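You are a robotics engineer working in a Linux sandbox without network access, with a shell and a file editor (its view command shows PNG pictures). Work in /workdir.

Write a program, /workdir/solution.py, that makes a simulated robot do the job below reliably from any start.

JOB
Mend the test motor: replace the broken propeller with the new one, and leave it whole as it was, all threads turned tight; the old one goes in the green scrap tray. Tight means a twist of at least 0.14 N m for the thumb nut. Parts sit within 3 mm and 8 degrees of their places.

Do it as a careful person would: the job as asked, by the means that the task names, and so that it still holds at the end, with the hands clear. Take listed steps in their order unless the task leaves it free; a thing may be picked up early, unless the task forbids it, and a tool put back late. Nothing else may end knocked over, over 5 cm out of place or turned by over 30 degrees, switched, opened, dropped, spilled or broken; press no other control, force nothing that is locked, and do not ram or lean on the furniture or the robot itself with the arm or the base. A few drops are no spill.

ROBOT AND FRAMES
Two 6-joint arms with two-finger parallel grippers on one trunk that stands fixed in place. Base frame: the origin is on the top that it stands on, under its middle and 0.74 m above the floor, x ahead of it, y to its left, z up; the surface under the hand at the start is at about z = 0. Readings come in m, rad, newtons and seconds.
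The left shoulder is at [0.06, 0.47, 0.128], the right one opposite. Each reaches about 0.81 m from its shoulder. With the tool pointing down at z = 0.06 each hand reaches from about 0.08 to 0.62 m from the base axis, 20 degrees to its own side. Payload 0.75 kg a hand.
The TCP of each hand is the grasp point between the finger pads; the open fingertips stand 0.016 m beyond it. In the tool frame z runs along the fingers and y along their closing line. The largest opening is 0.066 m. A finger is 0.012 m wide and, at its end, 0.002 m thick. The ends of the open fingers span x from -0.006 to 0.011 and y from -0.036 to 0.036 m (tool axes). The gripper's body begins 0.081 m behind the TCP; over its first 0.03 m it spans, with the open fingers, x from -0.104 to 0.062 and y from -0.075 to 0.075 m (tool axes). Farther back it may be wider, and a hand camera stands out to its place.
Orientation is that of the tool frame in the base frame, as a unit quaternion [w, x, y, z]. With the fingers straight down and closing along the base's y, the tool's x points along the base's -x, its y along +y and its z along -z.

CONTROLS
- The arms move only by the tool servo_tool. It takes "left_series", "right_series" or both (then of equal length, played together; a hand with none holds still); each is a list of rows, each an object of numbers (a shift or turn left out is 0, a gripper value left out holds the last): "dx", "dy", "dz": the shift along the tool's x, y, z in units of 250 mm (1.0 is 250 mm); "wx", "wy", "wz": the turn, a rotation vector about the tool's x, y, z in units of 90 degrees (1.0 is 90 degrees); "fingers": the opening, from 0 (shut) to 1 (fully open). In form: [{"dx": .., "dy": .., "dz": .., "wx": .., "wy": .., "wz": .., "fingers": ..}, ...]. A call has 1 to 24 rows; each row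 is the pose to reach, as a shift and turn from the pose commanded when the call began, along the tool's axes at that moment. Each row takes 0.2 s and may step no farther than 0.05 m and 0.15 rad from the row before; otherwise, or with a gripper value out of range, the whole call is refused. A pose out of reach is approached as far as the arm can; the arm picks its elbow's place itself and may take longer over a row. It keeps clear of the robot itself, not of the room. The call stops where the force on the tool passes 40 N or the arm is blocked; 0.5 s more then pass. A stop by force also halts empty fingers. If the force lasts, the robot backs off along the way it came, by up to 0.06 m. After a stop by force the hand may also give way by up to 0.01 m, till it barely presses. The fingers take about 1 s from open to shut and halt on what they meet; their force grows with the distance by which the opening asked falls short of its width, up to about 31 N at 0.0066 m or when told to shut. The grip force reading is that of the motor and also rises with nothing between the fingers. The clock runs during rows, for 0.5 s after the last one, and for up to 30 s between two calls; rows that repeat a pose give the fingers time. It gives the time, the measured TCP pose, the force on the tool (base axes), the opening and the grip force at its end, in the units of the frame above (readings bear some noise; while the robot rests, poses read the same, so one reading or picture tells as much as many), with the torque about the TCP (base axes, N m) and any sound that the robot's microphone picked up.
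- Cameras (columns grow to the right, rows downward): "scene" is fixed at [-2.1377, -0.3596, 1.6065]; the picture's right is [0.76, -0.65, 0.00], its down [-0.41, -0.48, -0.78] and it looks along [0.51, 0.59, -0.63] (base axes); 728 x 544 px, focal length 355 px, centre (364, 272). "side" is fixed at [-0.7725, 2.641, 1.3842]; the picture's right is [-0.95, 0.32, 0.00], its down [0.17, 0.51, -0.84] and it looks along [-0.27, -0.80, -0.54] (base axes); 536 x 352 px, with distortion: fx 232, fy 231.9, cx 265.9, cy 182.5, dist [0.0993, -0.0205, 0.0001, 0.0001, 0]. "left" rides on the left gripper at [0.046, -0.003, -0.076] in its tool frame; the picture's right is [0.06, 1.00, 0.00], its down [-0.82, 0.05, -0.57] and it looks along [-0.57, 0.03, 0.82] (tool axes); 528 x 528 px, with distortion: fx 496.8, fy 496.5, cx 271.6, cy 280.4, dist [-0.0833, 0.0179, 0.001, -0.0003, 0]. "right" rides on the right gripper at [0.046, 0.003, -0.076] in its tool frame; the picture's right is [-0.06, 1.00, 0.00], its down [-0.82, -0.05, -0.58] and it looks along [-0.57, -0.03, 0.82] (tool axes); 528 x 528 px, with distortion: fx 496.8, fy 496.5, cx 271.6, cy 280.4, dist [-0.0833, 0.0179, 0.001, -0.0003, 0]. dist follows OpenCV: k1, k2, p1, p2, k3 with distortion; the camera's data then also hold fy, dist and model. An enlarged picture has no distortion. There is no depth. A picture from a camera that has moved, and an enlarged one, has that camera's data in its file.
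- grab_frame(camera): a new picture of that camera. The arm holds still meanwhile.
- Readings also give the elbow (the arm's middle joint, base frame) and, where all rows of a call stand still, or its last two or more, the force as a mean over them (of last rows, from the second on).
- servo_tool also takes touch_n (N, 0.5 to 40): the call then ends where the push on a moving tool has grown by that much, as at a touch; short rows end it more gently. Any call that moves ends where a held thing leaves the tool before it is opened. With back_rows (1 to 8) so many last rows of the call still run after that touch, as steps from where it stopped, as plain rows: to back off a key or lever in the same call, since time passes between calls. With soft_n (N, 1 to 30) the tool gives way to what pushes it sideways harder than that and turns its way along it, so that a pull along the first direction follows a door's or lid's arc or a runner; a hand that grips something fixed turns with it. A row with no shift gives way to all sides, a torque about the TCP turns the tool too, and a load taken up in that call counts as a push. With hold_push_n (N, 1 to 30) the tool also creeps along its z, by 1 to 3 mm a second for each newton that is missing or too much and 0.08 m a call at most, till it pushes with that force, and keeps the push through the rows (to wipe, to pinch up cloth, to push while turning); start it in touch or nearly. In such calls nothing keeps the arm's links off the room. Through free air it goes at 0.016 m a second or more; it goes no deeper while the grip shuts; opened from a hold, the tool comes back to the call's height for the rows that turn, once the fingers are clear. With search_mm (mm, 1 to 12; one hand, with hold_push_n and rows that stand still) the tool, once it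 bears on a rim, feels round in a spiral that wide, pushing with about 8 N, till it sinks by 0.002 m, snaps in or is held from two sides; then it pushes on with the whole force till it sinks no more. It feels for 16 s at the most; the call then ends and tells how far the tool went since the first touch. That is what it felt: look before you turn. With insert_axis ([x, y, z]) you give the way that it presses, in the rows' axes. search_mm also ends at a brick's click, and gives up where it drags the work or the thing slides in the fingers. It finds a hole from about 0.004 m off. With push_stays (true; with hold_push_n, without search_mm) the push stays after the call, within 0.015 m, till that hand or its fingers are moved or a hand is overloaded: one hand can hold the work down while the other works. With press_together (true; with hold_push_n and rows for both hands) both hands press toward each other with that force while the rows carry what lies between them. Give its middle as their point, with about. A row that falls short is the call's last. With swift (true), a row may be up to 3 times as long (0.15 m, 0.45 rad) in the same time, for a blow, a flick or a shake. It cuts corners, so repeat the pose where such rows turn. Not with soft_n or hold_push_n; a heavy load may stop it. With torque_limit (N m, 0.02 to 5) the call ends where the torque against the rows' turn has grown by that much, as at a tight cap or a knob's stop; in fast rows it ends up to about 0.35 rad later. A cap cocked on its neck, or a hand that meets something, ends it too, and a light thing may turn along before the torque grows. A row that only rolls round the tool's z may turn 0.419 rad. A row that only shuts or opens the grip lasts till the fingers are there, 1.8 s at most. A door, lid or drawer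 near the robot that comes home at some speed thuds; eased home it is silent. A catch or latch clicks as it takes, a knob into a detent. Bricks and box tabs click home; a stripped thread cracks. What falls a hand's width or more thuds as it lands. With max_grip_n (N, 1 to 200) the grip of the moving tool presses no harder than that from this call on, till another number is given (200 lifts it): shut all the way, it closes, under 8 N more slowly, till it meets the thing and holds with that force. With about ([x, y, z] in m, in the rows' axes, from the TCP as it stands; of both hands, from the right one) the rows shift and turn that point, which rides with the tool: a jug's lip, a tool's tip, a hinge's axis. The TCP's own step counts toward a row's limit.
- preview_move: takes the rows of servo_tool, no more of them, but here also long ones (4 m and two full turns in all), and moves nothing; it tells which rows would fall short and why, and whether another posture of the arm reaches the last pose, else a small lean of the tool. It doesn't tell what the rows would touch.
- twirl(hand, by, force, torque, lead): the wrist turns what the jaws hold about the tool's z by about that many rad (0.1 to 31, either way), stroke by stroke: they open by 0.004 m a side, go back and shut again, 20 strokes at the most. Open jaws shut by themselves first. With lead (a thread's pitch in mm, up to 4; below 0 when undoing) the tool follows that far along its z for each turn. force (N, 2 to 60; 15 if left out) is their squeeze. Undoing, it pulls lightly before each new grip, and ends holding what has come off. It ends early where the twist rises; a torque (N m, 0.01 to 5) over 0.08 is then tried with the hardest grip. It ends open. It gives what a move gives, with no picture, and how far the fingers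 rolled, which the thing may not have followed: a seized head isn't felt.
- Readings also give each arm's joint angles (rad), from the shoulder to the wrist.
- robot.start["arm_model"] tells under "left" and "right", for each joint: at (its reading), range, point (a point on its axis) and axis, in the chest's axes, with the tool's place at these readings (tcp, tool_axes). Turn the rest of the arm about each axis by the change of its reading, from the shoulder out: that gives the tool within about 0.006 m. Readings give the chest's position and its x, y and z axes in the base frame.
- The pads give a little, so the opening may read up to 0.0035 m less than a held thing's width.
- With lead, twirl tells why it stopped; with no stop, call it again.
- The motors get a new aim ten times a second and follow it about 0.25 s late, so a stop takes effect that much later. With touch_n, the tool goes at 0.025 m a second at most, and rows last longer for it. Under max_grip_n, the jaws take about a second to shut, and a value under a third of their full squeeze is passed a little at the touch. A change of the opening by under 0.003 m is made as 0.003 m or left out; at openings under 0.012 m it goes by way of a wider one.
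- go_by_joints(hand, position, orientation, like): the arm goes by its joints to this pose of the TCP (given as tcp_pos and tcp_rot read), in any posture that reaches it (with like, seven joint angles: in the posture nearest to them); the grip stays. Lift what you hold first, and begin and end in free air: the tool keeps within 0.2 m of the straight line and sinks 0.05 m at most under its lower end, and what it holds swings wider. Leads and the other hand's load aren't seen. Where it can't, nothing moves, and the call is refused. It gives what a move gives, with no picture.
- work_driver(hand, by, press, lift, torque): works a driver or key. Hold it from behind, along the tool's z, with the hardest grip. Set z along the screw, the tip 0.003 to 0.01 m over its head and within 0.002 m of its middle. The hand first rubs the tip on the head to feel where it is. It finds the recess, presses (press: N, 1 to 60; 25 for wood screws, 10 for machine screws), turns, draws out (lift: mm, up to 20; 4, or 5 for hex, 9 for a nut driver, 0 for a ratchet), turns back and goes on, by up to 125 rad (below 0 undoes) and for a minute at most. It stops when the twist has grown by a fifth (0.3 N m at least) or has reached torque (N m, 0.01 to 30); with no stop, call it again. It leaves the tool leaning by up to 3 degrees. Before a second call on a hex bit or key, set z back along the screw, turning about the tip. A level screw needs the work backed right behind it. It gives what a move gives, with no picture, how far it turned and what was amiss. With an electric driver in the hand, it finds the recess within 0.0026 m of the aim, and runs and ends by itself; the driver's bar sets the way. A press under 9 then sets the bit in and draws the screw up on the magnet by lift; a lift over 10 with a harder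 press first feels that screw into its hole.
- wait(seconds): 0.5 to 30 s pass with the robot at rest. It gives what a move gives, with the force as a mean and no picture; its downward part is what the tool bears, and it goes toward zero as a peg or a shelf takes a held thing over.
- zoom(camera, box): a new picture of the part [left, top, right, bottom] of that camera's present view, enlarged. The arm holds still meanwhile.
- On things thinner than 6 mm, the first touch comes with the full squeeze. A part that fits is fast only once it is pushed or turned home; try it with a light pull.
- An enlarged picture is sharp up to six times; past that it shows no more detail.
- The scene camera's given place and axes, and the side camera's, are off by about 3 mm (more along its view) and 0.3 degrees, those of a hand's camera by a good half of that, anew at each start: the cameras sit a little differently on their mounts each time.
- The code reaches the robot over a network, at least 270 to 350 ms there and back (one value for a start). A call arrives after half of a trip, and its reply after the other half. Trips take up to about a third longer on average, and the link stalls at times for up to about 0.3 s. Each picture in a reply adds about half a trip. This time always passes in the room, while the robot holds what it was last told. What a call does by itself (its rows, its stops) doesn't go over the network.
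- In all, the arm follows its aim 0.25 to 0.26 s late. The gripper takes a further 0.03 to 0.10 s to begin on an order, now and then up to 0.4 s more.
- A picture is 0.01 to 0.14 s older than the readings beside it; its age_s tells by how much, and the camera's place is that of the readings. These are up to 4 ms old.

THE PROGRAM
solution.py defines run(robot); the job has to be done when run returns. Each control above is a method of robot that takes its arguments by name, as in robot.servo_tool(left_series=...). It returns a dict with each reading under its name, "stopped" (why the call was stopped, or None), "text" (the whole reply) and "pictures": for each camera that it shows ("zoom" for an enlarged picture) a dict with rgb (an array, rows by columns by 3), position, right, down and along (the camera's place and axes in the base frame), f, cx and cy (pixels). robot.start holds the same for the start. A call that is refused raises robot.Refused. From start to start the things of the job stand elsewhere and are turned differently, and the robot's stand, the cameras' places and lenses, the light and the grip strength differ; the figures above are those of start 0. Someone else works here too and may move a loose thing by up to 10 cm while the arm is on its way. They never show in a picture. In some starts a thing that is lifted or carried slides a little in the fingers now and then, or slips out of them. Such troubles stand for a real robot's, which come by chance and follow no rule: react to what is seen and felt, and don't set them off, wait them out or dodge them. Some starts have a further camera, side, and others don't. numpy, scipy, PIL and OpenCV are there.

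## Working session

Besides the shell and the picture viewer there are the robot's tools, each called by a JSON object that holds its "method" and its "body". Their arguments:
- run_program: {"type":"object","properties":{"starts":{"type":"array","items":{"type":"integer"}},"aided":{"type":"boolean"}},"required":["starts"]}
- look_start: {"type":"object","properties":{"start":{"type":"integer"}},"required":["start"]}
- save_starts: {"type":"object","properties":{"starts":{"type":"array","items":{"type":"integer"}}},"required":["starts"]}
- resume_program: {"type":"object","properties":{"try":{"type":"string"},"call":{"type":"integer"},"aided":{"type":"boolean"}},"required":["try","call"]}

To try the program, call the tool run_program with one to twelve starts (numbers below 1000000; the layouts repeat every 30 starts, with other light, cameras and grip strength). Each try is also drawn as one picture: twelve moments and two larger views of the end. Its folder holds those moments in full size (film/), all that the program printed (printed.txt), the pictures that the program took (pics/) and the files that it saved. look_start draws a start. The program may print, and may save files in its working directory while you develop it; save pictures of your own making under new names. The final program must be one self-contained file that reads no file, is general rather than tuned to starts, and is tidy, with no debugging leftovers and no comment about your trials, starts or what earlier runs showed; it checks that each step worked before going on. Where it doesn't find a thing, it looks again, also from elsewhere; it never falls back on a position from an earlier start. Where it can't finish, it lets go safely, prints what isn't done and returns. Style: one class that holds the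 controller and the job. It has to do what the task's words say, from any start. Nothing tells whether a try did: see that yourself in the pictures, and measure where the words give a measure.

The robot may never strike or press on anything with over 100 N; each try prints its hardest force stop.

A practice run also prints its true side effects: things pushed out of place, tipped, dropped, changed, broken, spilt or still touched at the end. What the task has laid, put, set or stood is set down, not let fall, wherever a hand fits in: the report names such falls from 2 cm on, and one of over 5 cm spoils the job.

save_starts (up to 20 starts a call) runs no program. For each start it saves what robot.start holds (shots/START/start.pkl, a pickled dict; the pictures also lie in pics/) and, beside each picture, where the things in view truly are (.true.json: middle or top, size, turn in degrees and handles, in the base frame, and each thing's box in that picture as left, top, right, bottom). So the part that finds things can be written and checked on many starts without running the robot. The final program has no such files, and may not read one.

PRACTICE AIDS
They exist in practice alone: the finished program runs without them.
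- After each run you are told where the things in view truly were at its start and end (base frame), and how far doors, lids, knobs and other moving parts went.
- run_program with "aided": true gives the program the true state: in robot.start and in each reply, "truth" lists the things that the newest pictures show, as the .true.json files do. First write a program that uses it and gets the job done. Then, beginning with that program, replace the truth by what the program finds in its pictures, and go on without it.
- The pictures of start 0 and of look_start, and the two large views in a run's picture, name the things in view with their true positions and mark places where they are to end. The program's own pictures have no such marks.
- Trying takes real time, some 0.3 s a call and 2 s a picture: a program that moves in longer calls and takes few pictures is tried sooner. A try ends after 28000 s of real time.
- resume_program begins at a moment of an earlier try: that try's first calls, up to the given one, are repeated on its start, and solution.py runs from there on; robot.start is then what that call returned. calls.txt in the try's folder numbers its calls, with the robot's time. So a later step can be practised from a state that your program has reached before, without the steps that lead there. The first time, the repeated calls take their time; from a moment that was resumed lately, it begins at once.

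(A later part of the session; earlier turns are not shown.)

```bash
cd /workdir; cat src/10_arm.py src/20_see.py
```

```text
class MotorRepair:
    """The controller of both arms and the job itself."""

    def __init__(self, robot):
        self.robot = robot
        self.now = dict(robot.start)
        self.chest = np.array(self.now["chest position"], float)
        self.model = self.now["arm_model"]
        self.play, self.given_mount, self.mount = {}, {}, {}
        self.error, self.doubt, self.rest = {}, {}, {}
        for hand, side in (("right", 1), ("left", -1)):
            self.play[hand] = np.zeros(6)
            self.given_mount[hand] = chain(invert(self.read_pose(hand)),
                                           self.camera_pose(self.now["pictures"][hand]))
            axes = CAMERA_AXES * np.outer([side, 1, 1], [1, side, 1])
            self.mount[hand] = (CAMERA_AT * [1, side, 1], square_up(axes.T))
            # The error of the readings: six joint offsets and a shift, and what these leave over.
            self.error[hand] = np.zeros(9)
            self.doubt[hand] = np.diag([0.01, 0.01, 0.012, 0.05, 0.05, 0.05, 0.004, 0.004, 0.004]) ** 2
            self.rest[hand] = np.zeros(6)
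        self.stand, self.heading = None, np.eye(3)  # the pose of the test stand
        self.wall = -np.inf
        self.on_shaft = ["old", "washer", "nut", "cone"]
        self.held = {"right": None, "left": None}   # the part in each hand
        self.grip = {}                              # its pose in the tool frame
        self.place = {}                             # where each loose thing was last
        self.taken = np.zeros(BENCH.shape[:2], bool)
        self.calibrated = set()
        self.snapped = False                        # whether the cone's catch has been heard

    # ------------------------------------------------------------------ kinematics

    def forward(self, hand, q):
        """The TCP's pose at these joint angles, and its Jacobian."""
        m = self.model[hand]
        rot, shift, axes, points = np.eye(3), self.chest, [], []
        for angle, j in zip(q, JOINTS):
            axis, point = unit(np.array(m["axis"][j])), np.array(m["point"][j])
            axes.append(rot @ axis)
            points.append(rot @ point + shift)
            step = cv2.Rodrigues(axis * (angle - m["at"][j]))[0]
            shift, rot = shift + rot @ (point - step @ point), rot @ step
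        tcp = rot @ m["tcp"] + shift
        jacobian = np.vstack([np.cross(axes, tcp - np.array(points)).T, np.array(axes).T])
        return (tcp, rot @ square_up(np.array(m["tool_axes"]).T)), jacobian

    def inverse(self, hand, pose, q, swing=np.pi / 2, elbow=0.1):
        """The joint angles near q for a pose, and by how much they miss it. Where reach is short, the hand leans."""
        weight = np.array([1, 1, 1, 0.06, 0.06, 0.06])
        low, high = (np.array(self.model[hand]["range"])[JOINTS] + [0.03, -0.03]).T
        high[0], low[2] = swing, elbow
        for _ in range(30):
            reached, jacobian = self.forward(hand, q)
            miss, jacobian = gap_between(reached, pose) * weight, jacobian * weight[:, None]
            step = np.linalg.solve(jacobian.T @ jacobian + 1e-6 * np.eye(6), jacobian.T @ miss)
            jacobian *= ~((q <= low) & (step < 0) | (q >= high) & (step > 0))
            step = np.linalg.solve(jacobian.T @ jacobian + 1e-6 * np.eye(6), jacobian.T @ miss)
            q, before = np.clip(q + step / max(1, np.abs(step).max() / 0.3), low, high), q
            if np.abs(q - before).max() < 5e-5:
                break
        return q, np.linalg.norm(miss)

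    def read_joints(self, hand):
        return np.array(self.now[hand + "_joint angles"], float)[JOINTS]

    def read_pose(self, hand):
        """The pose as read; the joints give its turn more finely than the quaternion does."""
        return np.array(self.now[hand + "_tcp_pos"], float), self.forward(hand, self.read_joints(hand))[0][1]

    def joints(self, hand):
        return self.inverse(hand, self.read_pose(hand), self.read_joints(hand))[0]

    def gap(self, hand):
        return self.now[hand + "_finger_gap"]

    def error_basis(self, hand, q):
        return np.c_[self.forward(hand, q)[1], np.eye(6)[:, :3]]

    def corrected(self, hand, pose, q):
        """Where the hand truly is when it reads this pose."""
        return nudge(pose, self.error_basis(hand, q) @ self.error[hand] + self.rest[hand], pose[0])

    def pose(self, hand):
        return self.corrected(hand, self.read_pose(hand), self.read_joints(hand))

    def pose_doubt(self, hand):
        """The covariance of the gap between the believed pose and one that is measured."""
        basis = self.error_basis(hand, self.read_joints(hand))
        return basis @ self.doubt[hand] @ basis.T + np.diag([0.0015] * 3 + [0.006] * 3) ** 2

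    def learn_error(self, hand, read, true):
        """Take in one measurement of the true pose (a Kalman step)."""
        basis, seen = self.error_basis(hand, self.read_joints(hand)), gap_between(read, true)
        doubt = self.doubt[hand]
        gain = doubt @ basis.T @ np.linalg.inv(self.pose_doubt(hand))
        self.error[hand] = self.error[hand] + gain @ (seen - basis @ self.error[hand])
        self.doubt[hand] = doubt - gain @ basis @ doubt + np.diag([0.001] * 6 + [0.0005] * 3) ** 2
        self.rest[hand] = seen - basis @ self.error[hand]

    def joints_for(self, hand, pose, q):
        """The joint readings at which the hand truly has this pose, and by how much it is out of reach."""
        for _ in range(2):
            error = self.error_basis(hand, q) @ self.error[hand] + self.rest[hand]
            q, miss = self.inverse(hand, nudge(pose, -error, pose[0]), q, SWING, ELBOW)
        elbow = self.model[hand]["point"][1][1] + UPPER_ARM * np.sin(q[0]) * np.sin(q[1])
        return q, max(miss, self.wall + 0.048 - elbow)

    def reaches(self, hand, pose, slack=1e-4):
        ahead, aside = (pose[0] - WRIST * pose[1][:, 2] - self.model[hand]["point"][0])[:2]
        if np.arctan2(abs(aside), ahead) > SWING + 0.03:
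            return False
        q = self.read_joints(hand)
        q[5] += yaw_of(self.pose(hand)[1]) - yaw_of(pose[1])
        return self.joints_for(hand, pose, q)[1] < slack

    # ---------------------------------------------------------------------- motion

    def call(self, name, **arguments):
        reply = getattr(self.robot, name)(**arguments)
        self.now.update(reply)
        self.snapped |= "heard: snap" in reply["text"]
        return reply

    @staticmethod
    def row(pose):
        shift, spin = pose[0] / 0.25, turn_of(pose[1]) / (np.pi / 2)
        return dict(zip(("dx", "dy", "dz", "wx", "wy", "wz"), map(float, np.r_[shift, spin])))

    def follow(self, hand, path, gap=None, **options):
        """Run through joint angles, leading each joint by the play that its friction takes up."""
        q, play = self.joints(hand), self.play[hand]
        begin, rows = invert(self.forward(hand, q + play)[0]), []
        for goal in path:
            share = np.clip(np.abs(goal - q) / (0.15 * PLAY) - 0.4, 0, 1)
            play, q = play + (np.sign(goal - q) * PLAY - play) * share, goal
            rows.append(self.row(chain(begin, self.forward(hand, q + play)[0])))
        if gap is not None:
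            rows = [dict(row, fingers=float(np.clip(gap / FULL_GAP, 0, 1))) for row in rows]
        stopped = self.call("servo_tool", **{hand + "_series": rows}, **options)["stopped"]
        self.play[hand] = np.zeros(6) if stopped else play
        return stopped

    def line(self, hand, poses, speed):
        """Joint angles, one set a row, along straight lines through the true poses."""
        q, here, path = self.joints(hand), self.pose(hand), []
        slack = self.joints_for(hand, here, q)[1] + 0.01
        for there in poses:
            step = gap_between(here, there)
            count = int(max(np.linalg.norm(step[:3]) / (0.2 * speed), np.linalg.norm(step[3:]) / 0.12)) + 1
            for k in range(1, count + 1):
                q, miss = self.joints_for(hand, nudge(here, step * k / count, here[0]), q)
                if miss > (slack if k < count else slack - 0.006):
                    raise RuntimeError(f"the {hand} hand cannot reach {np.round(there[0], 3)}")
                path.append(q)
            here = there
        return path

    def move(self, hand, *poses, speed=0.14, gap=None):
        """Go through free air."""
        for ways in (poses, poses[-1:]):
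            path = self.line(hand, ways, speed)
            for first in range(0, len(path), 24):
                stopped = self.follow(hand, path[first:first + 24], gap)
                if stopped:
                    raise RuntimeError(f"the {hand} hand was stopped on its way ({stopped})")
            if np.linalg.norm(self.pose(hand)[0] - poses[-1][0]) < 0.013:
                return
        raise RuntimeError(f"the {hand} hand fell short of {np.round(poses[-1][0], 3)}")

    def highest(self, hand, place, axes):
        """The pose at this place, or as little below it as is within reach and clear of the stand; else None."""
        near = self.stand is None or np.hypot(*(place - self.stand)[:2]) < 0.145
        for z in np.arange(place[2], CLEAR if near else 0.1, -0.005):
            if self.reaches(hand, (np.r_[place[:2], z], axes), 0.0015):
                return np.r_[place[:2], z], axes
        return None

    def rise(self, hand):
        """Go straight up, to the carrying height or as near to it as the arm reaches."""
        place, axes = self.pose(hand)
        pose = self.highest(hand, np.r_[place[:2], CARRY], upright(yaw_of(axes)))
        if pose and pose[0][2] > place[2] + 0.01:
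            self.move(hand, pose, speed=0.06)

    def travel(self, hand, goal, gap=None):
        """Go to a pose by way of the carrying height, swerving outward where the shoulder is too near."""
        here, ways = self.pose(hand), []
        yaw, swing = yaw_of(here[1]), yaw_of(goal[1]) - yaw_of(here[1])
        for share in np.linspace(0, 1, int(np.hypot(*(goal[0] - here[0])[:2]) / 0.06) + 3):
            x, y, z = here[0] + (goal[0] - here[0]) * share
            poses = (self.highest(hand, np.array([x + out, y, max(z, CARRY)]), upright(yaw + swing * share))
                     for out in (0, 0.03, 0.06, 0.1))
            way = next(filter(None, poses), None)
            if way and (share > 0 or way[0][2] > here[0][2] + 0.004):
                ways.append(way)
        self.move(hand, *ways, goal, gap=gap)

    def settle(self, hand, pose, sideways=0.001, upward=0.0015, lean=0.035, tries=8):
        """Work the hand up to a pose close by. Elbow and wrist do the fine part: they have little friction."""
        for attempt in range(tries + 1):
            if self.now[hand + "_contact_force"][2] > 8:    # the fingertips bear on something
                pose = raised(pose, max(self.pose(hand)[0][2] + 0.002 - pose[0][2], 0))
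            miss = gap_between(self.pose(hand), pose)
            tilted = np.hypot(*miss[3:5]) > lean
            if np.hypot(*miss[:2]) < sideways and abs(miss[2]) < upward and abs(miss[5]) < 0.02 and not tilted:
                return True
            if attempt == tries:
                return False
            miss[2] *= abs(miss[2]) > upward
            if tilted or np.hypot(*miss[:2]) > 0.004 or abs(miss[2]) > 0.008:
                path = self.line(hand, [(self.pose(hand)[0] + miss[:3], pose[1])], 0.05)
            else:
                q = self.joints(hand)
                q[2:] += 0.7 * np.linalg.solve(self.forward(hand, q)[1][[0, 1, 2, 5], 2:], miss[[0, 1, 2, 5]])
                path = [q]
            self.follow(hand, path + path[-1:])

    def shift(self, hand, steps, **options):
        """Rows along the base's axes from the pose commanded last, for moves in touch."""
        axes = self.read_pose(hand)[1]
        rows = [self.row((axes.T @ step, np.eye(3))) for step in steps]
        before = self.joints(hand)
        reply = self.call("servo_tool", **{hand + "_series": rows}, **options)
        moved = self.joints(hand) - before
        self.play[hand] = np.where(np.abs(moved) > 0.004, np.sign(moved) * PLAY, self.play[hand])
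        if reply["stopped"]:
            self.play[hand] = np.zeros(6)
        return reply["stopped"]

    def set_gap(self, hand, gap, **options):
        row = {"fingers": float(np.clip(gap / FULL_GAP, 0, 1))}
        self.call("servo_tool", **{hand + "_series": [row, row]}, **options)
        return self.gap(hand)

    # --------------------------------------------------------------------- cameras

    @staticmethod
    def camera_pose(picture):
        axes = np.array([picture["right"], picture["down"], picture["along"]], float)
        return np.array(picture["position"], float), square_up(axes.T)

    def look(self, hand):
        """A new picture, with the camera's believed pose and the channels that edges are sought in."""
        view = dict(self.robot.grab_frame(camera=hand)["pictures"][hand])
        self.prepare(view, hand)
        if hand not in self.calibrated and self.gap(hand) > FULL_GAP - 0.0005:
            self.calibrate_mount(view)
        return view

    def prepare(self, view, hand):
        rgb = cv2.GaussianBlur(view["rgb"].astype(np.float32), (0, 0), 0.7)
        pale = rgb[::4, ::4].reshape(-1, 3) + 1
        pale = pale[pale.min(1) > 0.6 * pale.max(1)]
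        rgb *= 160 / np.median(pale[pale.sum(1) >= np.percentile(pale.sum(1), 60)], 0)   # the bench becomes grey
        r, g, b = np.moveaxis(rgb, 2, 0)
        view["smooth"] = rgb
        grey = (r + g + b) / 3
        view["channels"] = np.dstack([grey, cv2.morphologyEx(grey, cv2.MORPH_OPEN, DISC), r - b, r - g,
                                      60 * np.log((b + 6) / (r + 6)), 70 * np.log((g + 6) / (b + 6))])
        view["hand"], view["gap"] = hand, self.gap(hand)
        view["read"] = chain(self.camera_pose(view), invert(self.given_mount[hand]))
        view["pose"] = chain(self.corrected(hand, view["read"], self.read_joints(hand)), self.mount[hand])
        view["cover"] = self.hand_cover(view)
        return view

    @staticmethod
    def project(view, camera, points):
        """Pixels of points that are given in the same frame as the camera's pose."""
        p = (np.asarray(points) - camera[0]) @ camera[1]
        x, y = (p[..., i] / np.maximum(p[..., 2], 1e-3) for i in (0, 1))
        k1, k2, p1, p2, k3 = view.get("dist", np.zeros(5))
        r2 = np.minimum(x * x + y * y, 1.5)
        gain = 1 + r2 * (k1 + r2 * (k2 + r2 * k3))
        x, y = x * gain + 2 * p1 * x * y + p2 * (r2 + 2 * x * x), y * gain + p1 * (r2 + 2 * y * y) + 2 * p2 * x * y
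        return np.stack([view["f"] * x + view["cx"], view.get("fy", view["f"]) * y + view["cy"]], -1) - 0.5

    @staticmethod
    def on_level(view, pixels, z):
        """Where the sight lines through these pixels meet the level z."""
        lens = np.array([[view["f"], 0, view["cx"]], [0, view.get("fy", view["f"]), view["cy"]], [0, 0, 1]])
        flat = cv2.undistortPoints(np.reshape(pixels, (-1, 1, 2)) + 0.5, lens,
                                   np.array(view.get("dist", np.zeros(5)), float)).reshape(-1, 2)
        place, axes = view["pose"]
        rays = np.c_[flat, np.ones(len(flat))] @ axes.T
        return place + rays * ((z - place[2]) / np.minimum(rays[:, 2:], -0.05))

    def paint(self, mask, view, camera, points, value, grow):
        """Fill the outline of a convex body, widened by some pixels."""
        pixels = np.clip(self.project(view, camera, points), -3000, 3000)
        hull = cv2.convexHull(np.round(pixels).astype(np.int32))
        cv2.fillConvexPoly(mask, hull, value)
        cv2.polylines(mask, [hull], True, value, 2 * grow + 1)

    def hand_cover(self, view, grow=5):
        """A mask that is 9 where the fingers, and what they hold, are in the picture."""
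        hand, mask = view["hand"], np.zeros(view["rgb"].shape[:2], np.uint8)
        outline = np.array([[9, 0, 16], [-2.2, 0, 16], [-13, 0, -55], [9, 2, 16], [14, 50, -38], [-5, 50, -60]]) * 1e-3
        for side in (-1, 1):
            points = (outline + [0, view["gap"] / 2, 0]) * [1, side, 1]
            self.paint(mask, view, self.mount[hand], points, 9, grow)
        if self.held[hand]:
            for points in self.hulls(self.held[hand]):
                self.paint(mask, view, chain(invert(self.grip[hand]), self.mount[hand]), points, 9, grow + 3)
        return mask

    # ----------------------------------------------------------------- edge fitting

    @staticmethod
    def edge(points, along, rising, channel, layer):
        """Rows of an edge model: a point, the edge's way, the way in which the channel rises, and its layer."""
        n = len(points)
        return np.c_[points, np.broadcast_to(along, (n, 3)), np.broadcast_to(rising, (n, 3)),
                     np.full(n, channel), np.broadcast_to(layer, n)]

    def arc(self, eye, radius, z, rising, channel, layer, far=False, share=0.85, count=16):
        """The half of a level circle that faces the eye (or the far half); rising is (outward, upward)."""
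        half = np.arccos(min(0.95, radius / np.hypot(*eye[:2])))
        middle, half = np.arctan2(eye[1], eye[0]) + far * np.pi, (np.pi - half if far else half)
        a = middle + np.linspace(-half, half, count) * share
        out = np.c_[np.cos(a), np.sin(a), 0 * a]
        return self.edge(out * radius + UP * z, np.cross(UP, out), out * rising[0] + UP * rising[1], channel, layer)

    def flanks(self, eye, radii, heights, sign, channel, layer, count=20):
        """The outline of a turned body; with sign 1 the channel is higher on the body."""
        z = np.linspace(heights[0], heights[-1], count + 2)[1:-1]
        r, slope = np.interp(z, heights, radii), np.interp(z, heights, np.gradient(radii, heights))
        cosine = (r + slope * (eye[2] - z)) / np.hypot(*eye[:2])
        rows = []
        for side in (-1, 1):
            a = np.arctan2(eye[1], eye[0]) + side * np.arccos(np.clip(cosine, -1, 1))
            out = np.c_[np.cos(a), np.sin(a), 0 * a]
            points, normal = out * r[:, None] + z[:, None] * UP, out - slope[:, None] * UP
            rows.append(self.edge(points, unit(np.cross(normal, points - eye)), -sign * normal, channel,
                                  np.where(np.abs(cosine) < 0.98, layer, -1)))
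        return np.vstack(rows)

    def find_edges(self, view, camera, edges, cover, reach):
        """For each model point: is it in sight, the edge found across it, the way across, and its weight."""
        pixels = self.project(view, camera, edges[:, :3])
        along = unit(self.project(view, camera, edges[:, :3] + 1e-4 * edges[:, 3:6]) - pixels)
        rising = self.project(view, camera, edges[:, :3] + 1e-4 * edges[:, 6:9]) - pixels
        across = along[:, ::-1] * [-1, 1]
        across *= np.where((across * rising).sum(1) < 0, -1, 1)[:, None]
        size = np.array(cover.shape[::-1])
        u, v = np.clip(np.round(pixels).astype(int), 0, size - 1).T
        seen = ((pixels > 4) & (pixels < size - 4)).all(1) & (cover[v, u] <= edges[:, 10])
        steps, index = np.arange(-reach - 1.5, reach + 1.6, 0.5), np.arange(len(edges))
        profile = np.zeros((len(edges), len(steps)), np.float32)
        for channel in np.unique(edges[:, 9]).astype(int):
            own, image = edges[:, 9] == channel, np.ascontiguousarray(view["channels"][..., channel])
            for aside in (-2, -1, 0, 1, 2):
                at = ((pixels + aside * along)[own, None] + steps[:, None] * across[own, None]).astype(np.float32)
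                profile[own] += cv2.remap(image, at[..., 0], at[..., 1], cv2.INTER_LINEAR,
                                          borderMode=cv2.BORDER_REPLICATE) / 5
        slope, steps = profile[:, 2:] - profile[:, :-2], steps[1:-1]
        peak = (slope[:, 1:-1] >= slope[:, :-2]) & (slope[:, 1:-1] > slope[:, 2:])
        best = np.argmax(np.where(peak, slope[:, 1:-1] * np.exp(-0.5 * (steps[1:-1] / reach) ** 2), -1), 1)
        a, b, c = (slope[index, best + i] for i in range(3))
        offset = steps[best + 1] + 0.25 * np.clip((a - c) / np.minimum(a - 2 * b + c, -1e-6), -2, 2)
        weight = np.where(seen & peak[index, best] & (b > 2), np.minimum(b / 10, 1), 0)
        return seen, pixels + offset[:, None] * across, across, weight

    def fit(self, view, camera, model, pivot, spread, reaches, slack=0.4):
        """Fit the camera's pose in a body's frame to the picture.

        model(camera) gives the body's edges and the mask of what covers them; spread is the
        doubt of the first guess, as shifts and turns about the pivot, and slack that of the model,
        in pixels. Returns the pose, the number of edge points that agree with it, and the number in sight.
        """
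        step, prior = np.zeros(6), np.diag((0.4 / np.asarray(spread)) ** 2)
        for reach in reaches:
            here = nudge(camera, step, pivot)
            edges, cover = model(here)
            seen, found, across, weight = self.find_edges(view, here, edges, cover, reach)

            def misses(trial):
                return ((self.project(view, nudge(camera, trial, pivot), edges[:, :3]) - found) * across).sum(1)

            miss = misses(step)
            jacobian = np.array([(misses(step + d) - miss) / 1e-5 for d in np.eye(6) * 1e-5]).T
            for _ in range(5):
                w = weight / (1 + (miss / max(slack, reach / 5)) ** 2)
                step = step - np.linalg.solve(jacobian.T @ (w[:, None] * jacobian) + prior,
                                              jacobian.T @ (w * miss) + prior @ step)
                miss = misses(step)
        view["fit"] = (found - 0 * across, seen, weight, miss, cover, self.project(view, nudge(camera, step, pivot), edges[:, :3]))  # DEV
        return nudge(camera, step, pivot), int(((weight > 0) & (np.abs(miss) < 3 * slack)).sum()), int(seen.sum())

    def calibrate_mount(self, view):
        """Find how the camera sits on its hand, from the open fingers in its picture."""
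        rows = []
        for k, (a, b) in enumerate(FINGER_LINES):
            share = np.linspace(*[(0.15, 0.85, 8), (0.08, 0.8, 14), (0.08, 0.6, 14)][k % 3])[:, None]
            rising = [1, 0, 1] if k % 3 == 2 else [0, -np.sign(a[1]), 0]
            rows.append(self.edge(a + share * (b - a), unit(b - a), rising, GREY, 0))
        hand, model = view["hand"], (np.vstack(rows), np.zeros(view["rgb"].shape[:2], np.uint8))
        mount, good, _ = self.fit(view, self.mount[hand], lambda _: model, self.mount[hand][0],
                                  [0.002, 0.002, 0.003] + [0.003] * 3, (18, 12, 8, 4, 2.5))
        if good >= 58:
            self.mount[hand] = mount
            self.calibrated.add(hand)
            self.prepare(view, hand)
        print('   mount', hand, good, np.round(mount[0] * 1000, 2))  # DEV

    # ------------------------------------------------------------------- the stand

    def slab_edges(self, eye, slab, sign, layer, count):
        """The outline of a bevelled slab; a side that is seen at a grazing angle gives no clean edge."""
        rows = []
        for k in range(4):
            out = turn(UP * k * np.pi / 2)[:, 0]
            depth, width, (low, high, bevel) = slab[k % 2], slab[1 - k % 2], slab[2:]
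            slant = (eye @ out - depth) / (eye[2] - high)
            centre = np.array([depth - bevel, low + bevel if slant > 0 else high - bevel])
            normal = unit(centre - [eye @ out, eye[2]])[::-1] * [-1, 1]
            rim = centre + bevel * normal
            along = np.cross(UP, out)
            points = rim[0] * out + rim[1] * UP + np.linspace(-1, 1, count)[:, None] * (width - 0.004) * along
            rows.append(self.edge(points, along, sign * (normal[0] * out + normal[1] * UP), PLAIN if slab is BASE else GREY,
                                  -1 if slab is BASE and -0.02 < slant < 0.45 else layer))
        return np.vstack(rows)

    def stand_model(self, view, camera):
        eye, cover = camera[0], np.zeros(view["rgb"].shape[:2], np.uint8)
        edges = [self.slab_edges(eye, BASE, 1, 0, 28), self.slab_edges(eye, FLANGE, -1, 1, 14),
                 self.arc(eye, BELL_R, BELL_LOW, (0, -1), ORANGE, 2),
                 self.arc(eye, BELL_R, BELL_HIGH, (0, 1), ORANGE, 2),
                 self.arc(eye, PLATE_R, PLATE_LOW, (0, -1), ORANGE, 3)]
        bodies = [(corners(0.028, 0.028, 0.06, 0.064), 1), (corners(0.016, 0.016, 0.018, 0.06), 1),
                  (np.vstack([ring(BELL_R, 0.064), ring(BELL_R, BELL_HIGH)]), 2),
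                  (corners(0.008, 0.005, 0.06, 0.09) + [0.034, 0, 0], 2),
                  (np.vstack([ring(PLATE_R, PLATE_LOW), ring(PLATE_R, PLATE_HIGH)]), 3),
                  (corners(0.008, 0.008, 0.05, 0.072) - [0.026, 0, 0], 4)]
        if self.on_shaft:
            bodies.append((corners(0.012, 0.115, 0.114, 0.124), 4))
        if "cone" in self.on_shaft:
            edges += [self.arc(eye, CONE_R[0], CONE_SEAT, (0, 1), RED, 5),
                      self.flanks(eye, CONE_R, CONE_Z + CONE_SEAT, 1, RED, 5)]
            bodies.append((np.vstack([ring(r, z + CONE_SEAT) for r, z in zip(CONE_R, CONE_Z)]), 5))
        for points, layer in bodies:
            self.paint(cover, view, camera, points, layer, 3)
        return np.vstack(edges), np.maximum(cover, view["cover"])

    def stand_hulls(self):
        """Convex bodies that together enclose the stand and what is on its shaft."""
        bodies = [corners(*BASE[:4]), corners(0.036, 0.03, 0.018, 0.075), corners(0.014, 0.008, 0.06, 0.09) + [0.036, 0, 0],
                  np.vstack([ring(0.022, 0.06), ring(0.022, 0.115), ring(0.014, 0.145), ring(SHAFT_R, SHAFT_TOP)])]
        if self.on_shaft:
            bodies.append(corners(0.014, BLADE, 0.113, 0.125))
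        if "cone" in self.on_shaft:
            bodies.append(self.hulls("cone")[0] + UP * CONE_SEAT)
        return bodies

    def fit_stand(self, view, camera, spread, reaches):
        return self.fit(view, camera, lambda here: self.stand_model(view, here), UP * 0.12,
                        [spread[0]] * 3 + [spread[1]] * 3, reaches)

    def search_stand(self, view, camera):
        """Fit the stand from a rough guess, by trying several leans about its base."""
        best = (None, 0, 1)
        for lean in [(0, 0)] + [(a, b) for a in (-0.07, 0, 0.07) for b in (-0.07, 0, 0.07) if a or b]:
            guess = nudge(camera, np.r_[0, 0, 0, lean, 0], UP * 0.02)
            fitted = self.fit_stand(view, guess, (0.02, 0.1), (24, 16, 10, 6, 4, 2.5))
            best = max(best, fitted, key=lambda f: f[1])
            if best[1] > 0.85 * best[2] and best[1] > 100:
                break
        return best

    def seen_from_stand(self, view):
        """The camera's believed pose in the stand's frame."""
        return chain(invert((self.stand, self.heading)), view["pose"])

    def accept(self, view, camera):
        """Take in the camera's pose as fitted in the stand's frame.

        It corrects the hand's pose; a miss that is too large for the hand is the stand's.
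        """
        hand = view["hand"]
        back, bound = invert(self.mount[hand]), 3.5 * np.sqrt(np.diag(self.pose_doubt(hand)))
        believed, (place, axes) = chain(view["pose"], back), chain(camera, back)
        spin = turn_of(believed[1] @ axes.T @ self.heading.T)[2]
        if abs(spin) > bound[5]:
            self.heading = turn(UP * spin) @ self.heading
            print('   STAND TURNED', np.degrees(spin), np.degrees(bound[5]))  # DEV
        foot = (believed[0] - self.heading @ place) * [1, 1, 0]
        if self.stand is None or (np.abs(foot - self.stand) > bound[:3]).any():
            print('   STAND AT', foot * 1000, bound[:2] * 1000)  # DEV
            self.stand = foot
        view["pose"] = chain((self.stand, self.heading), camera)
        self.learn_error(hand, view["read"], chain(view["pose"], back))

    def track(self, view):
        """Correct the hand's pose by the stand in this picture; False if it is not clearly seen."""
        guess = self.seen_from_stand(view)
        camera, good, seen = self.fit_stand(view, guess, (0.003, 0.01), (12, 7, 4, 2.5))
        print('   track', good, seen, np.round(gap_between(guess, camera) * [1e3, 1e3, 1e3, 57.3, 57.3, 57.3], 2))  # DEV
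        if good < 25 or good < 0.6 * seen:
            return False
        self.accept(view, camera)
        return True

    def find_stand(self, view):
        """Find the stand anywhere in the picture, by its dark base."""
        rgb, seen = self.plan(view, BASE[3], view["cover"])
        pose, score = self.find_box((rgb.max(2) < 95) & seen, seen, 2 * np.array(BASE[:2]))
        if score < 500:
            return False
        camera, good, seen = self.search_stand(view, chain(invert(pose), view["pose"]))
        print('   find_stand', pose[0], np.degrees(turn_of(pose[1])[2]), score, good, seen)  # DEV
        if good < 70 or good < 0.65 * seen:
            return False
        self.accept(view, camera)
        return True
```

```bash
cd /workdir; cat src/30_parts.py src/40_bench.py
```

```text
    # ------------------------------------------------------------------- the parts

    @staticmethod
    def colour(rgb, name):
        """Which pixels have the colour of that thing."""
        r, g, b = np.moveaxis(rgb + 2, -1, 0)
        if name == "cone":
            return (g < 0.52 * r) & (b < 0.55 * r) & (r > 30)
        if name == "nut":
            return (b < 0.52 * g) & (g > 0.66 * r) & (g < 0.95 * r) & (r > 30)
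        if name == "washer":
            return (b > 1.6 * r) & (b > 1.3 * g) & (b > 25)
        if name == "tray":
            return (g > 1.3 * r) & (g > 1.2 * b) & (g > 25)
        return (b < 0.74 * r) & (g > 0.6 * r) & (g < 0.92 * r) & (b > 0.5 * g) & (r > 35)

    @staticmethod
    def blobs(mask, least):
        """The pixels (column, row) of each connected patch of at least that size, the largest first."""
        count, labels, stats, _ = cv2.connectedComponentsWithStats(mask.astype(np.uint8))
        order = [k for k in 1 + np.argsort(-stats[1:, 4]) if stats[k, 4] >= least]
        return [np.argwhere(labels == k)[:, ::-1].astype(float) for k in order]

    @staticmethod
    def hulls(name):
        """Convex bodies that together enclose a part."""
        if name == "cone":
            return [np.vstack([ring(r, z) for r, z in zip(CONE_R, CONE_Z)])]
        bodies = [np.vstack([ring(RADIUS[name], 0), ring(RADIUS[name], HEIGHT[name])])]
        if name in PROPELLERS:
            bodies += [corners(0.015, 0.011, 0.002, 0.01) + [x, 0, 0] for x in np.linspace(-0.1, 0.1, 9)]
        return bodies

    def part_edges(self, name, eye):
        channel, radius, top = CHANNEL[name], RADIUS[name], HEIGHT[name]
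        if name == "cone":
            return np.vstack([self.arc(eye, radius, 0, (-0.5, 1), RED, 0, count=24),
                              self.flanks(eye, CONE_R, CONE_Z, 1, RED, 0)])
        out = ring(1, 0, 48)
        if name not in PROPELLERS:              # in a ratio of colours, blur draws the outline in a little
            radius -= 0.001 * np.linalg.norm(eye)
        rim, wall = out[out @ eye < 2 * radius], out[out @ eye > 2 * radius]
        if name in PROPELLERS:                  # a hub shows only between its blades
            rim, wall = (a[np.abs(a[:, 0]) < 0.62] for a in (rim, wall))
        circles = ((rim, radius, top, -1), (wall, radius, NECK * (name == "nut"), -1), (out[::2], BORE_R, top, 1))
        rows = [self.edge(a * r + UP * z, np.cross(UP, a), sign * a, channel, 0) for a, r, z, sign in circles]
        for end, side in ((1, 1), (1, -1), (-1, 1), (-1, -1)) * (name in PROPELLERS):
            x, y, upper = BLADE_ROOT
            points = np.c_[end * x, end * side * y, np.where(side > 0, upper, 0.0012)]
            rows.append(self.edge(points, unit(np.gradient(points, axis=0)), [0, -end * side, 0], channel, 0))
        return np.vstack(rows)

    def fit_part(self, view, name, pose, doubt, cover=None, share=0.6):
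        """A part's pose as fitted to the picture, or None if it is not there.

        doubt is that of the guessed pose: sideways, in height and in its lean.
        """
        spread = np.r_[np.array(doubt)[[0, 0, 1, 2, 2]], 0.06 if name in PROPELLERS else 1e-4]
        cover = view["cover"] if cover is None else cover
        camera, pivot = chain(invert(pose), view["pose"]), UP * min(HEIGHT[name], 0.012)
        scale = 0.001 * view["f"] / np.linalg.norm(camera[0] - pivot)       # pixels to a millimetre
        reaches = np.maximum(np.array([2.5, 1.8, 1.2, 0.8, 0.5]) * scale, 2.5)
        camera, good, seen = self.fit(view, camera, lambda here: (self.part_edges(name, here[0]), cover),
                                      pivot, spread, reaches, slack=0.35 + 0.07 * scale)
        print('   fit_part', name, good, seen)  # DEV
        return chain(view["pose"], invert(camera)) if good >= 26 and good > share * seen else None

    def fit_grip(self, view):
        """Measure how the held part sits in the fingers; False if it is not clearly seen."""
        hand = view["hand"]
        name, tool = self.held[hand], chain(view["pose"], invert(self.mount[hand]))
        guess, none = chain(tool, self.grip[hand]), np.zeros_like(view["cover"])
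        guesses = [guess]
        if name in ("nut", "washer"):
            for blob in self.blobs(self.colour(view["smooth"], name), 5000)[:1]:
                middle = self.on_level(view, blob.mean(0), guess[0][2] + 0.7 * HEIGHT[name])[0]
                guesses.insert(0, (np.r_[middle[:2], guess[0][2]], guess[1]))
        guesses += [(guess[0] + tool[1][:, 0] * x, guess[1]) for x in (-0.003, 0.003, -0.006, 0.006)]
        for guess in guesses:
            pose = self.fit_part(view, name, guess, (0.002, 0.002, 0.05), none, 0.75)
            if pose:
                self.grip[hand] = chain(invert(tool), pose)
                view["cover"] = self.hand_cover(view)
                return True
        return False

    def plan(self, view, z, cover=None):
        """The picture laid on the level z, cell by cell of the bench's map, and which cells are in sight."""
        place = view["pose"][0]
        if cover is None:
            cover = view["cover"].copy()
            for points in self.stand_hulls():
                self.paint(cover, view, self.seen_from_stand(view), points, 9, 6)
        u, v = np.moveaxis(self.project(view, view["pose"], np.dstack([BENCH, np.full(BENCH.shape[:2], z)])), 2, 0)
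        u, v = u.astype(np.float32), v.astype(np.float32)
        seen = cv2.remap(cover, u, v, cv2.INTER_NEAREST, borderValue=9) == 0
        seen &= np.linalg.norm(BENCH - place[:2], axis=2) < 1.4 * (place[2] - z)
        return cv2.remap(view["smooth"], u, v, cv2.INTER_LINEAR) * seen[..., None], seen

    def map_bench(self, view):
        """Note which cells in sight are not bare bench."""
        if self.stand is None:
            return
        bare, sight = True, True
        for z in (0.0, 0.02):
            rgb, seen = self.plan(view, z)
            bare, sight = bare & (rgb.min(2) > 0.78 * rgb.max(2)) & (rgb.max(2) > 58), sight & seen
        taken = cv2.morphologyEx((~bare & sight).astype(np.uint8), cv2.MORPH_OPEN, np.ones((4, 4))) > 0
        self.taken[sight] = taken[sight]

    def guesses(self, view, name, level):
        """Rough poses of what looks like that part, standing at that level."""
        if name not in PROPELLERS:
            rgb, _ = self.plan(view, level + min(0.8 * HEIGHT[name], 0.02))
            least = 0.45 * np.pi * (RADIUS[name] / CELL) ** 2
            patches = [BENCH[tuple(blob[:, ::-1].astype(int).T)] for blob in self.blobs(self.colour(rgb, name), least)]
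            return [(np.r_[patch.mean(0), level], np.eye(3)) for patch in patches if len(patch) < 9 * least]
        rgb, _ = self.plan(view, level + HEIGHT[name])
        wood, orange = self.colour(rgb, name), rgb[..., 0] - rgb[..., 2]
        radius = np.hypot(*np.mgrid[-7:8, -7:8]) * CELL
        around = cv2.erode(orange * wood, ((radius > 0.0058) & (radius < 0.0095)).astype(np.uint8))
        score, found = np.where(around > 15, around - cv2.blur(orange, (3, 3)), 0), []
        while score.max() > 5 and len(found) < 4:
            hub = BENCH[np.unravel_index(score.argmax(), score.shape)]
            away = (BENCH - hub) @ [1, 1j]
            blades = away[wood & (np.abs(away) > 0.02) & (np.abs(away) < 0.07)]
            if len(blades) > 150:
                found.append((np.r_[hub, level], turn(UP * np.angle((blades ** 2).sum()) / 2)))
            score[np.abs(away) < 0.012] = 0
        return found

    def find_part(self, view, name, near):
        """The part that is nearest to a place on the bench, as fitted to the picture; None if it is not seen."""
        for guess in sorted(self.guesses(view, name, near[2]), key=lambda g: np.linalg.norm(g[0] - near)):
            pose = self.fit_part(view, name, guess, (0.005, 0.002, 0.002), share=0.55)
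            if pose:
                return pose[0], turn(UP * turn_of(pose[1])[2])
        return None

    @staticmethod
    def find_box(cells, seen, size):
        """The pose of the rectangle of that size which best matches these cells of the map, and its score."""
        votes, best = (2.0 * cells - seen).astype(np.float32), (None, -np.inf)
        box = tuple(int(n) for n in size[::-1] / CELL)
        for angle in np.arange(-45, 46) if cells.sum() > 600 else ():
            spin = cv2.getRotationMatrix2D(tuple(np.argwhere(cells).mean(0)[::-1]), -float(angle), 1)
            sums = cv2.boxFilter(cv2.warpAffine(votes, spin, votes.shape[::-1]), -1, box, normalize=False,
                                 borderType=cv2.BORDER_CONSTANT)
            cell = cv2.invertAffineTransform(spin) @ np.r_[np.argwhere(sums > sums.max() - 10).mean(0)[::-1], 1]
            pose = np.r_[BENCH[0, 0] + cell[::-1] * CELL, 0], turn(UP * np.radians(angle))
            best = max(best, (pose, sums.max()), key=lambda b: b[1])
        return best

    def find_tray(self, view):
        """The tray's pose as the green in sight gives it, and whether the picture pins it down."""
        rgb, seen = self.plan(view, TRAY[2])
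        green = self.colour(rgb, "tray")
        pose, score = self.find_box(green, seen, TRAY[:2])
        if not pose:
            return None, False
        x, y = np.moveaxis(np.abs((BENCH - pose[0][:2]) @ pose[1][:2, :2]) - TRAY[:2] / 2, 2, 0)
        end = seen & ~green & (x > 0) & (x < 0.015) & (y < 0)
        print('   tray', np.round(pose[0], 4), np.degrees(turn_of(pose[1]))[2], score, green.sum(), end.sum())  # DEV
        return pose, score > max(2000, 0.8 * green.sum()) and end.sum() > 250

    # ----------------------------------------------------------- work on the bench

    def obstacles(self):
        """Points (x, y, height) of the stand and of all that lies on the bench."""
        cells = BENCH[::3, ::3][self.taken[::3, ::3]]
        base = np.mgrid[-1:1:16j, -1:1:16j].reshape(2, -1).T * BASE[:2]
        stand = [np.c_[base, np.full(len(base), BASE[3])], ring(0.036, 0.07), ring(0.022, SHAFT_TOP)]
        if self.on_shaft:
            stand.append(np.linspace([-0.012, -BLADE, 0.125], [-0.012, BLADE, 0.125], 30))
        return np.vstack([np.c_[cells, np.full(len(cells), 0.036)], np.vstack(stand) @ self.heading.T + self.stand])

    @staticmethod
    def opening(name):
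        return min(2 * RADIUS[name] + 0.021, FULL_GAP)

    def room(self, points, place, yaw, name):
        """By how much the open hand, down at a part, and the part itself clear these points."""
        x, y, height = ((points - place) @ turn(UP * yaw)).T
        reach = self.opening(name) / 2 + 0.002 + np.clip(0.92 * height, 0, 0.05)
        fingers = np.maximum(np.abs(x) - 0.016, np.abs(y) - reach)
        body = np.where(height > 0.085, np.max([-0.065 - x, x - 0.107, np.abs(y) - 0.08], 0), 1)
        part = np.maximum(np.abs(x) - (BLADE if name in PROPELLERS else RADIUS[name]), np.abs(y) - RADIUS[name])
        return np.where(height > -0.005, np.min([fingers, body, part], 0), 1).min()

    def free_place(self, name):
        """A free place for a part: before the stand, and for the old propeller within both hands' reach."""
        relay = name == "old"
        wish = self.stand + ([-0.17, 0.105, 0] if relay else [-0.145, -0.02, 0])
        spots = np.mgrid[0.12:0.45:0.008, -0.52:wish[1] + (0.06 if relay else 0.035):0.008, 0:1].reshape(3, -1).T
        spots, points = spots[np.argsort(np.linalg.norm(spots - wish, axis=1))], self.obstacles()
        for margin in (0.014, 0.008, 0.003):
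            for spot in spots:
                if self.room(points, spot, 0, name) > margin and all(
                        self.reaches(hand, (spot + [-0.008, 0, 0.02], DOWN))
                        and self.highest(hand, spot + [0.008, 0, CARRY], DOWN) for hand in ("right", "left")[:1 + relay]):
                    return spot
        raise RuntimeError(f"there is no room for the {TITLE[name]}")

    def view_of(self, hand, place, height=0.2):
        """Go to where the hand's camera looks down on a place and take a picture; None if it is out of reach."""
        poses = [self.highest(hand, np.r_[place[0] - back, place[1], height], turn([0, lean, 0]) @ DOWN)
                 for back, lean in ((0.07, 0), (0.03, 0.2), (-0.01, 0.4), (-0.04, 0.55), (0.11, 0), (0.15, 0))]
        if not any(poses):
            return None
        self.travel(hand, max(filter(None, poses), key=lambda pose: min(pose[0][2], height - 0.03)))
        view = self.look(hand)
        self.map_bench(view)
        return view

    def seek(self, hand, name):
        """Look for a loose part where it was last, then all round there."""
        last = self.place[name]
        around = [(0, 0), (-0.07, 0), (0.03, -0.12), (0.03, 0.12), (0.12, 0), (-0.07, -0.14), (-0.07, 0.14),
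                  (0.12, -0.14), (0.12, 0.14), (0, -0.26), (0, 0.26)]
        for offset in around:
            view = self.view_of(hand, last + np.r_[offset, 0])
            pose = view and self.find_part(view, name, last)
            if pose:
                self.place[name] = pose[0]
                return pose
        raise RuntimeError(f"the {TITLE[name]} is nowhere to be seen")

    def grasp_for(self, hand, name, pose):
        """The hand's pose for taking a part: across a propeller's hub, else at the turn that has most room."""
        points = self.obstacles()
        points = points[(points[:, 2] != 0.036) | (np.hypot(*(points - pose[0])[:, :2].T) > 2.4 * RADIUS[name])]
        if name in PROPELLERS:
            yaws = [turn_of(pose[1])[2]]
        else:
            yaws = sorted(np.radians([0, 30, -30, 60, -60, 90, -90, 135, 180]),
                          key=lambda yaw: -min(self.room(points, pose[0], yaw, name), 0.004))
        for yaw in yaws:
            grasp = chain((pose[0], turn(UP * yaw)), invert(GRIP))
            if self.reaches(hand, grasp) and self.room(points[points[:, 2] != 0.036], pose[0], yaw, "washer") > 0:
                return grasp
        raise RuntimeError(f"the {hand} hand cannot get at the {TITLE[name]}")

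    def holds(self, hand, name):
        return abs(self.gap(hand) - 2 * RADIUS[name] + 0.001) < 0.004

    def take(self, hand, name):
        """Shut the fingers on a part."""
        self.set_gap(hand, 0, max_grip_n=200)
        if not self.holds(hand, name):
            raise RuntimeError(f"the fingers missed the {TITLE[name]}")
        self.held[hand], self.grip[hand] = name, GRIP

    def let_go(self, hand, gap):
        self.set_gap(hand, gap)
        self.held[hand] = None

    def pick(self, hand, name):
        """Find a loose part and take it up."""
        pose = self.seek(hand, name)
        hover = max(HEIGHT[name] + 0.008, 0.036)
        self.travel(hand, raised(self.grasp_for(hand, name, pose), hover), gap=self.opening(name))
        pose = self.find_part(self.look(hand), name, pose[0])
        if not pose:
            raise RuntimeError(f"the {TITLE[name]} is not where it was")
        self.place[name], grasp = pose[0], self.grasp_for(hand, name, pose)
        if np.hypot(*(grasp[0] - self.pose(hand)[0])[:2]) > 0.02:
            raise RuntimeError(f"the {TITLE[name]} has been moved")
        self.follow(hand, self.line(hand, [raised(grasp, hover - 0.01), raised(grasp, 0.004)], 0.04), touch_n=12)
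        pose = self.fit_part(self.look(hand), name, pose, (0.003, 0.002, 0.02))
        if not pose:
            raise RuntimeError(f"the {TITLE[name]} is not between the fingers")
        axes = turn(np.cross(UP, pose[1][:, 2])) @ grasp[1]
        self.settle(hand, (pose[0] - axes @ GRIP[0], axes), sideways=0.002, lean=0.022, tries=3)
        self.take(hand, name)
        self.move(hand, raised(self.pose(hand), 0.03), speed=0.04)

    def set_down(self, hand, pose, gap):
        """Lower the held part to this pose till it touches, let go and rise."""
        goal = chain(pose, invert(self.grip[hand]))
        self.move(hand, raised(goal, 0.06))
        self.move(hand, raised(goal, 0.014), speed=0.08)
        self.shift(hand, np.arange(1, 9)[:, None] * -0.0035 * UP, touch_n=6)
        foot = chain(self.pose(hand), self.grip[hand])[0]
        if foot[2] > pose[0][2] + 0.007:
            self.shift(hand, np.arange(1, 7)[:, None] * -0.0035 * UP, touch_n=8)
            foot = chain(self.pose(hand), self.grip[hand])[0]
        if foot[2] > pose[0][2] + 0.016:
            raise RuntimeError(f"something is under the {TITLE[self.held[hand]]}")
        self.place[self.held[hand]] = np.r_[foot[:2], pose[0][2]]
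        self.let_go(hand, gap)
        self.move(hand, raised(self.pose(hand), 0.06), speed=0.08)

    def park(self, name):
        """Stand the right hand's part on a free place, which is looked at first."""
        for _ in range(4):
            spot = self.free_place(name)
            self.travel("right", self.highest("right", spot + [0.008, 0, CARRY], DOWN))
            view = self.look("right")
            self.fit_grip(view)
            self.map_bench(view)
            if self.room(self.obstacles(), spot, 0, name) > 0.002:
                break
        else:
            raise RuntimeError(f"there is no room for the {TITLE[name]}")
        self.grip["right"] = self.grip["right"][0], DOWN
        self.taken |= np.linalg.norm(BENCH - spot[:2], axis=2) < RADIUS[name]
        self.set_down("right", (spot, np.eye(3)), self.opening(name))

    def locate_tray(self):
        """Look at the tray with the left hand, from where it is thought to be."""
        for offset in ((0, 0.1), (0, 0.1), (-0.05, 0), (0, -0.1), (0.08, 0.1), (0, 0.2)):
            view = self.view_of("left", self.place["tray"] + np.r_[offset, 0] - [0.1, 0, 0], 0.26)
            pose, sure = self.find_tray(view) if view else (None, False)
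            if pose:
                self.place["tray"] = pose[0]
            if sure:
                return pose, view
        raise RuntimeError("the scrap tray is nowhere to be seen")

    def lay_in_tray(self):
        pose, view = self.locate_tray()
        self.fit_grip(view)
        self.grip["left"] = self.grip["left"][0], DOWN
        self.travel("left", raised(chain(pose, invert(self.grip["left"])), 0.12))
        rgb, seen = self.plan(self.look("left"), TRAY[2] / 2)
        inside = (np.abs((BENCH - pose[0][:2]) @ pose[1][:2, :2]) < TRAY[:2] / 2 - 0.012).all(2)
        print('   green', self.colour(rgb, "tray")[seen & inside].mean(), (seen & inside).sum())  # DEV
        if self.colour(rgb, "tray")[seen & inside].mean() < 0.75:
            raise RuntimeError("the scrap tray is not where it was")
        self.set_down("left", raised(pose, 0.004), 2 * RADIUS["old"] + 0.007)

    def is_in_tray(self):
        """Look whether the broken propeller lies in the tray."""
        (middle, axes), _ = self.locate_tray()
        hub, along = self.seek("left", "old")
        ends = (hub - middle + np.outer([-BLADE, BLADE], along[:, 0])) @ axes
        print('   in tray', ends * 1000)  # DEV
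        return (np.abs(ends[:, :2]) < TRAY[:2] / 2 + 0.008).all()
```

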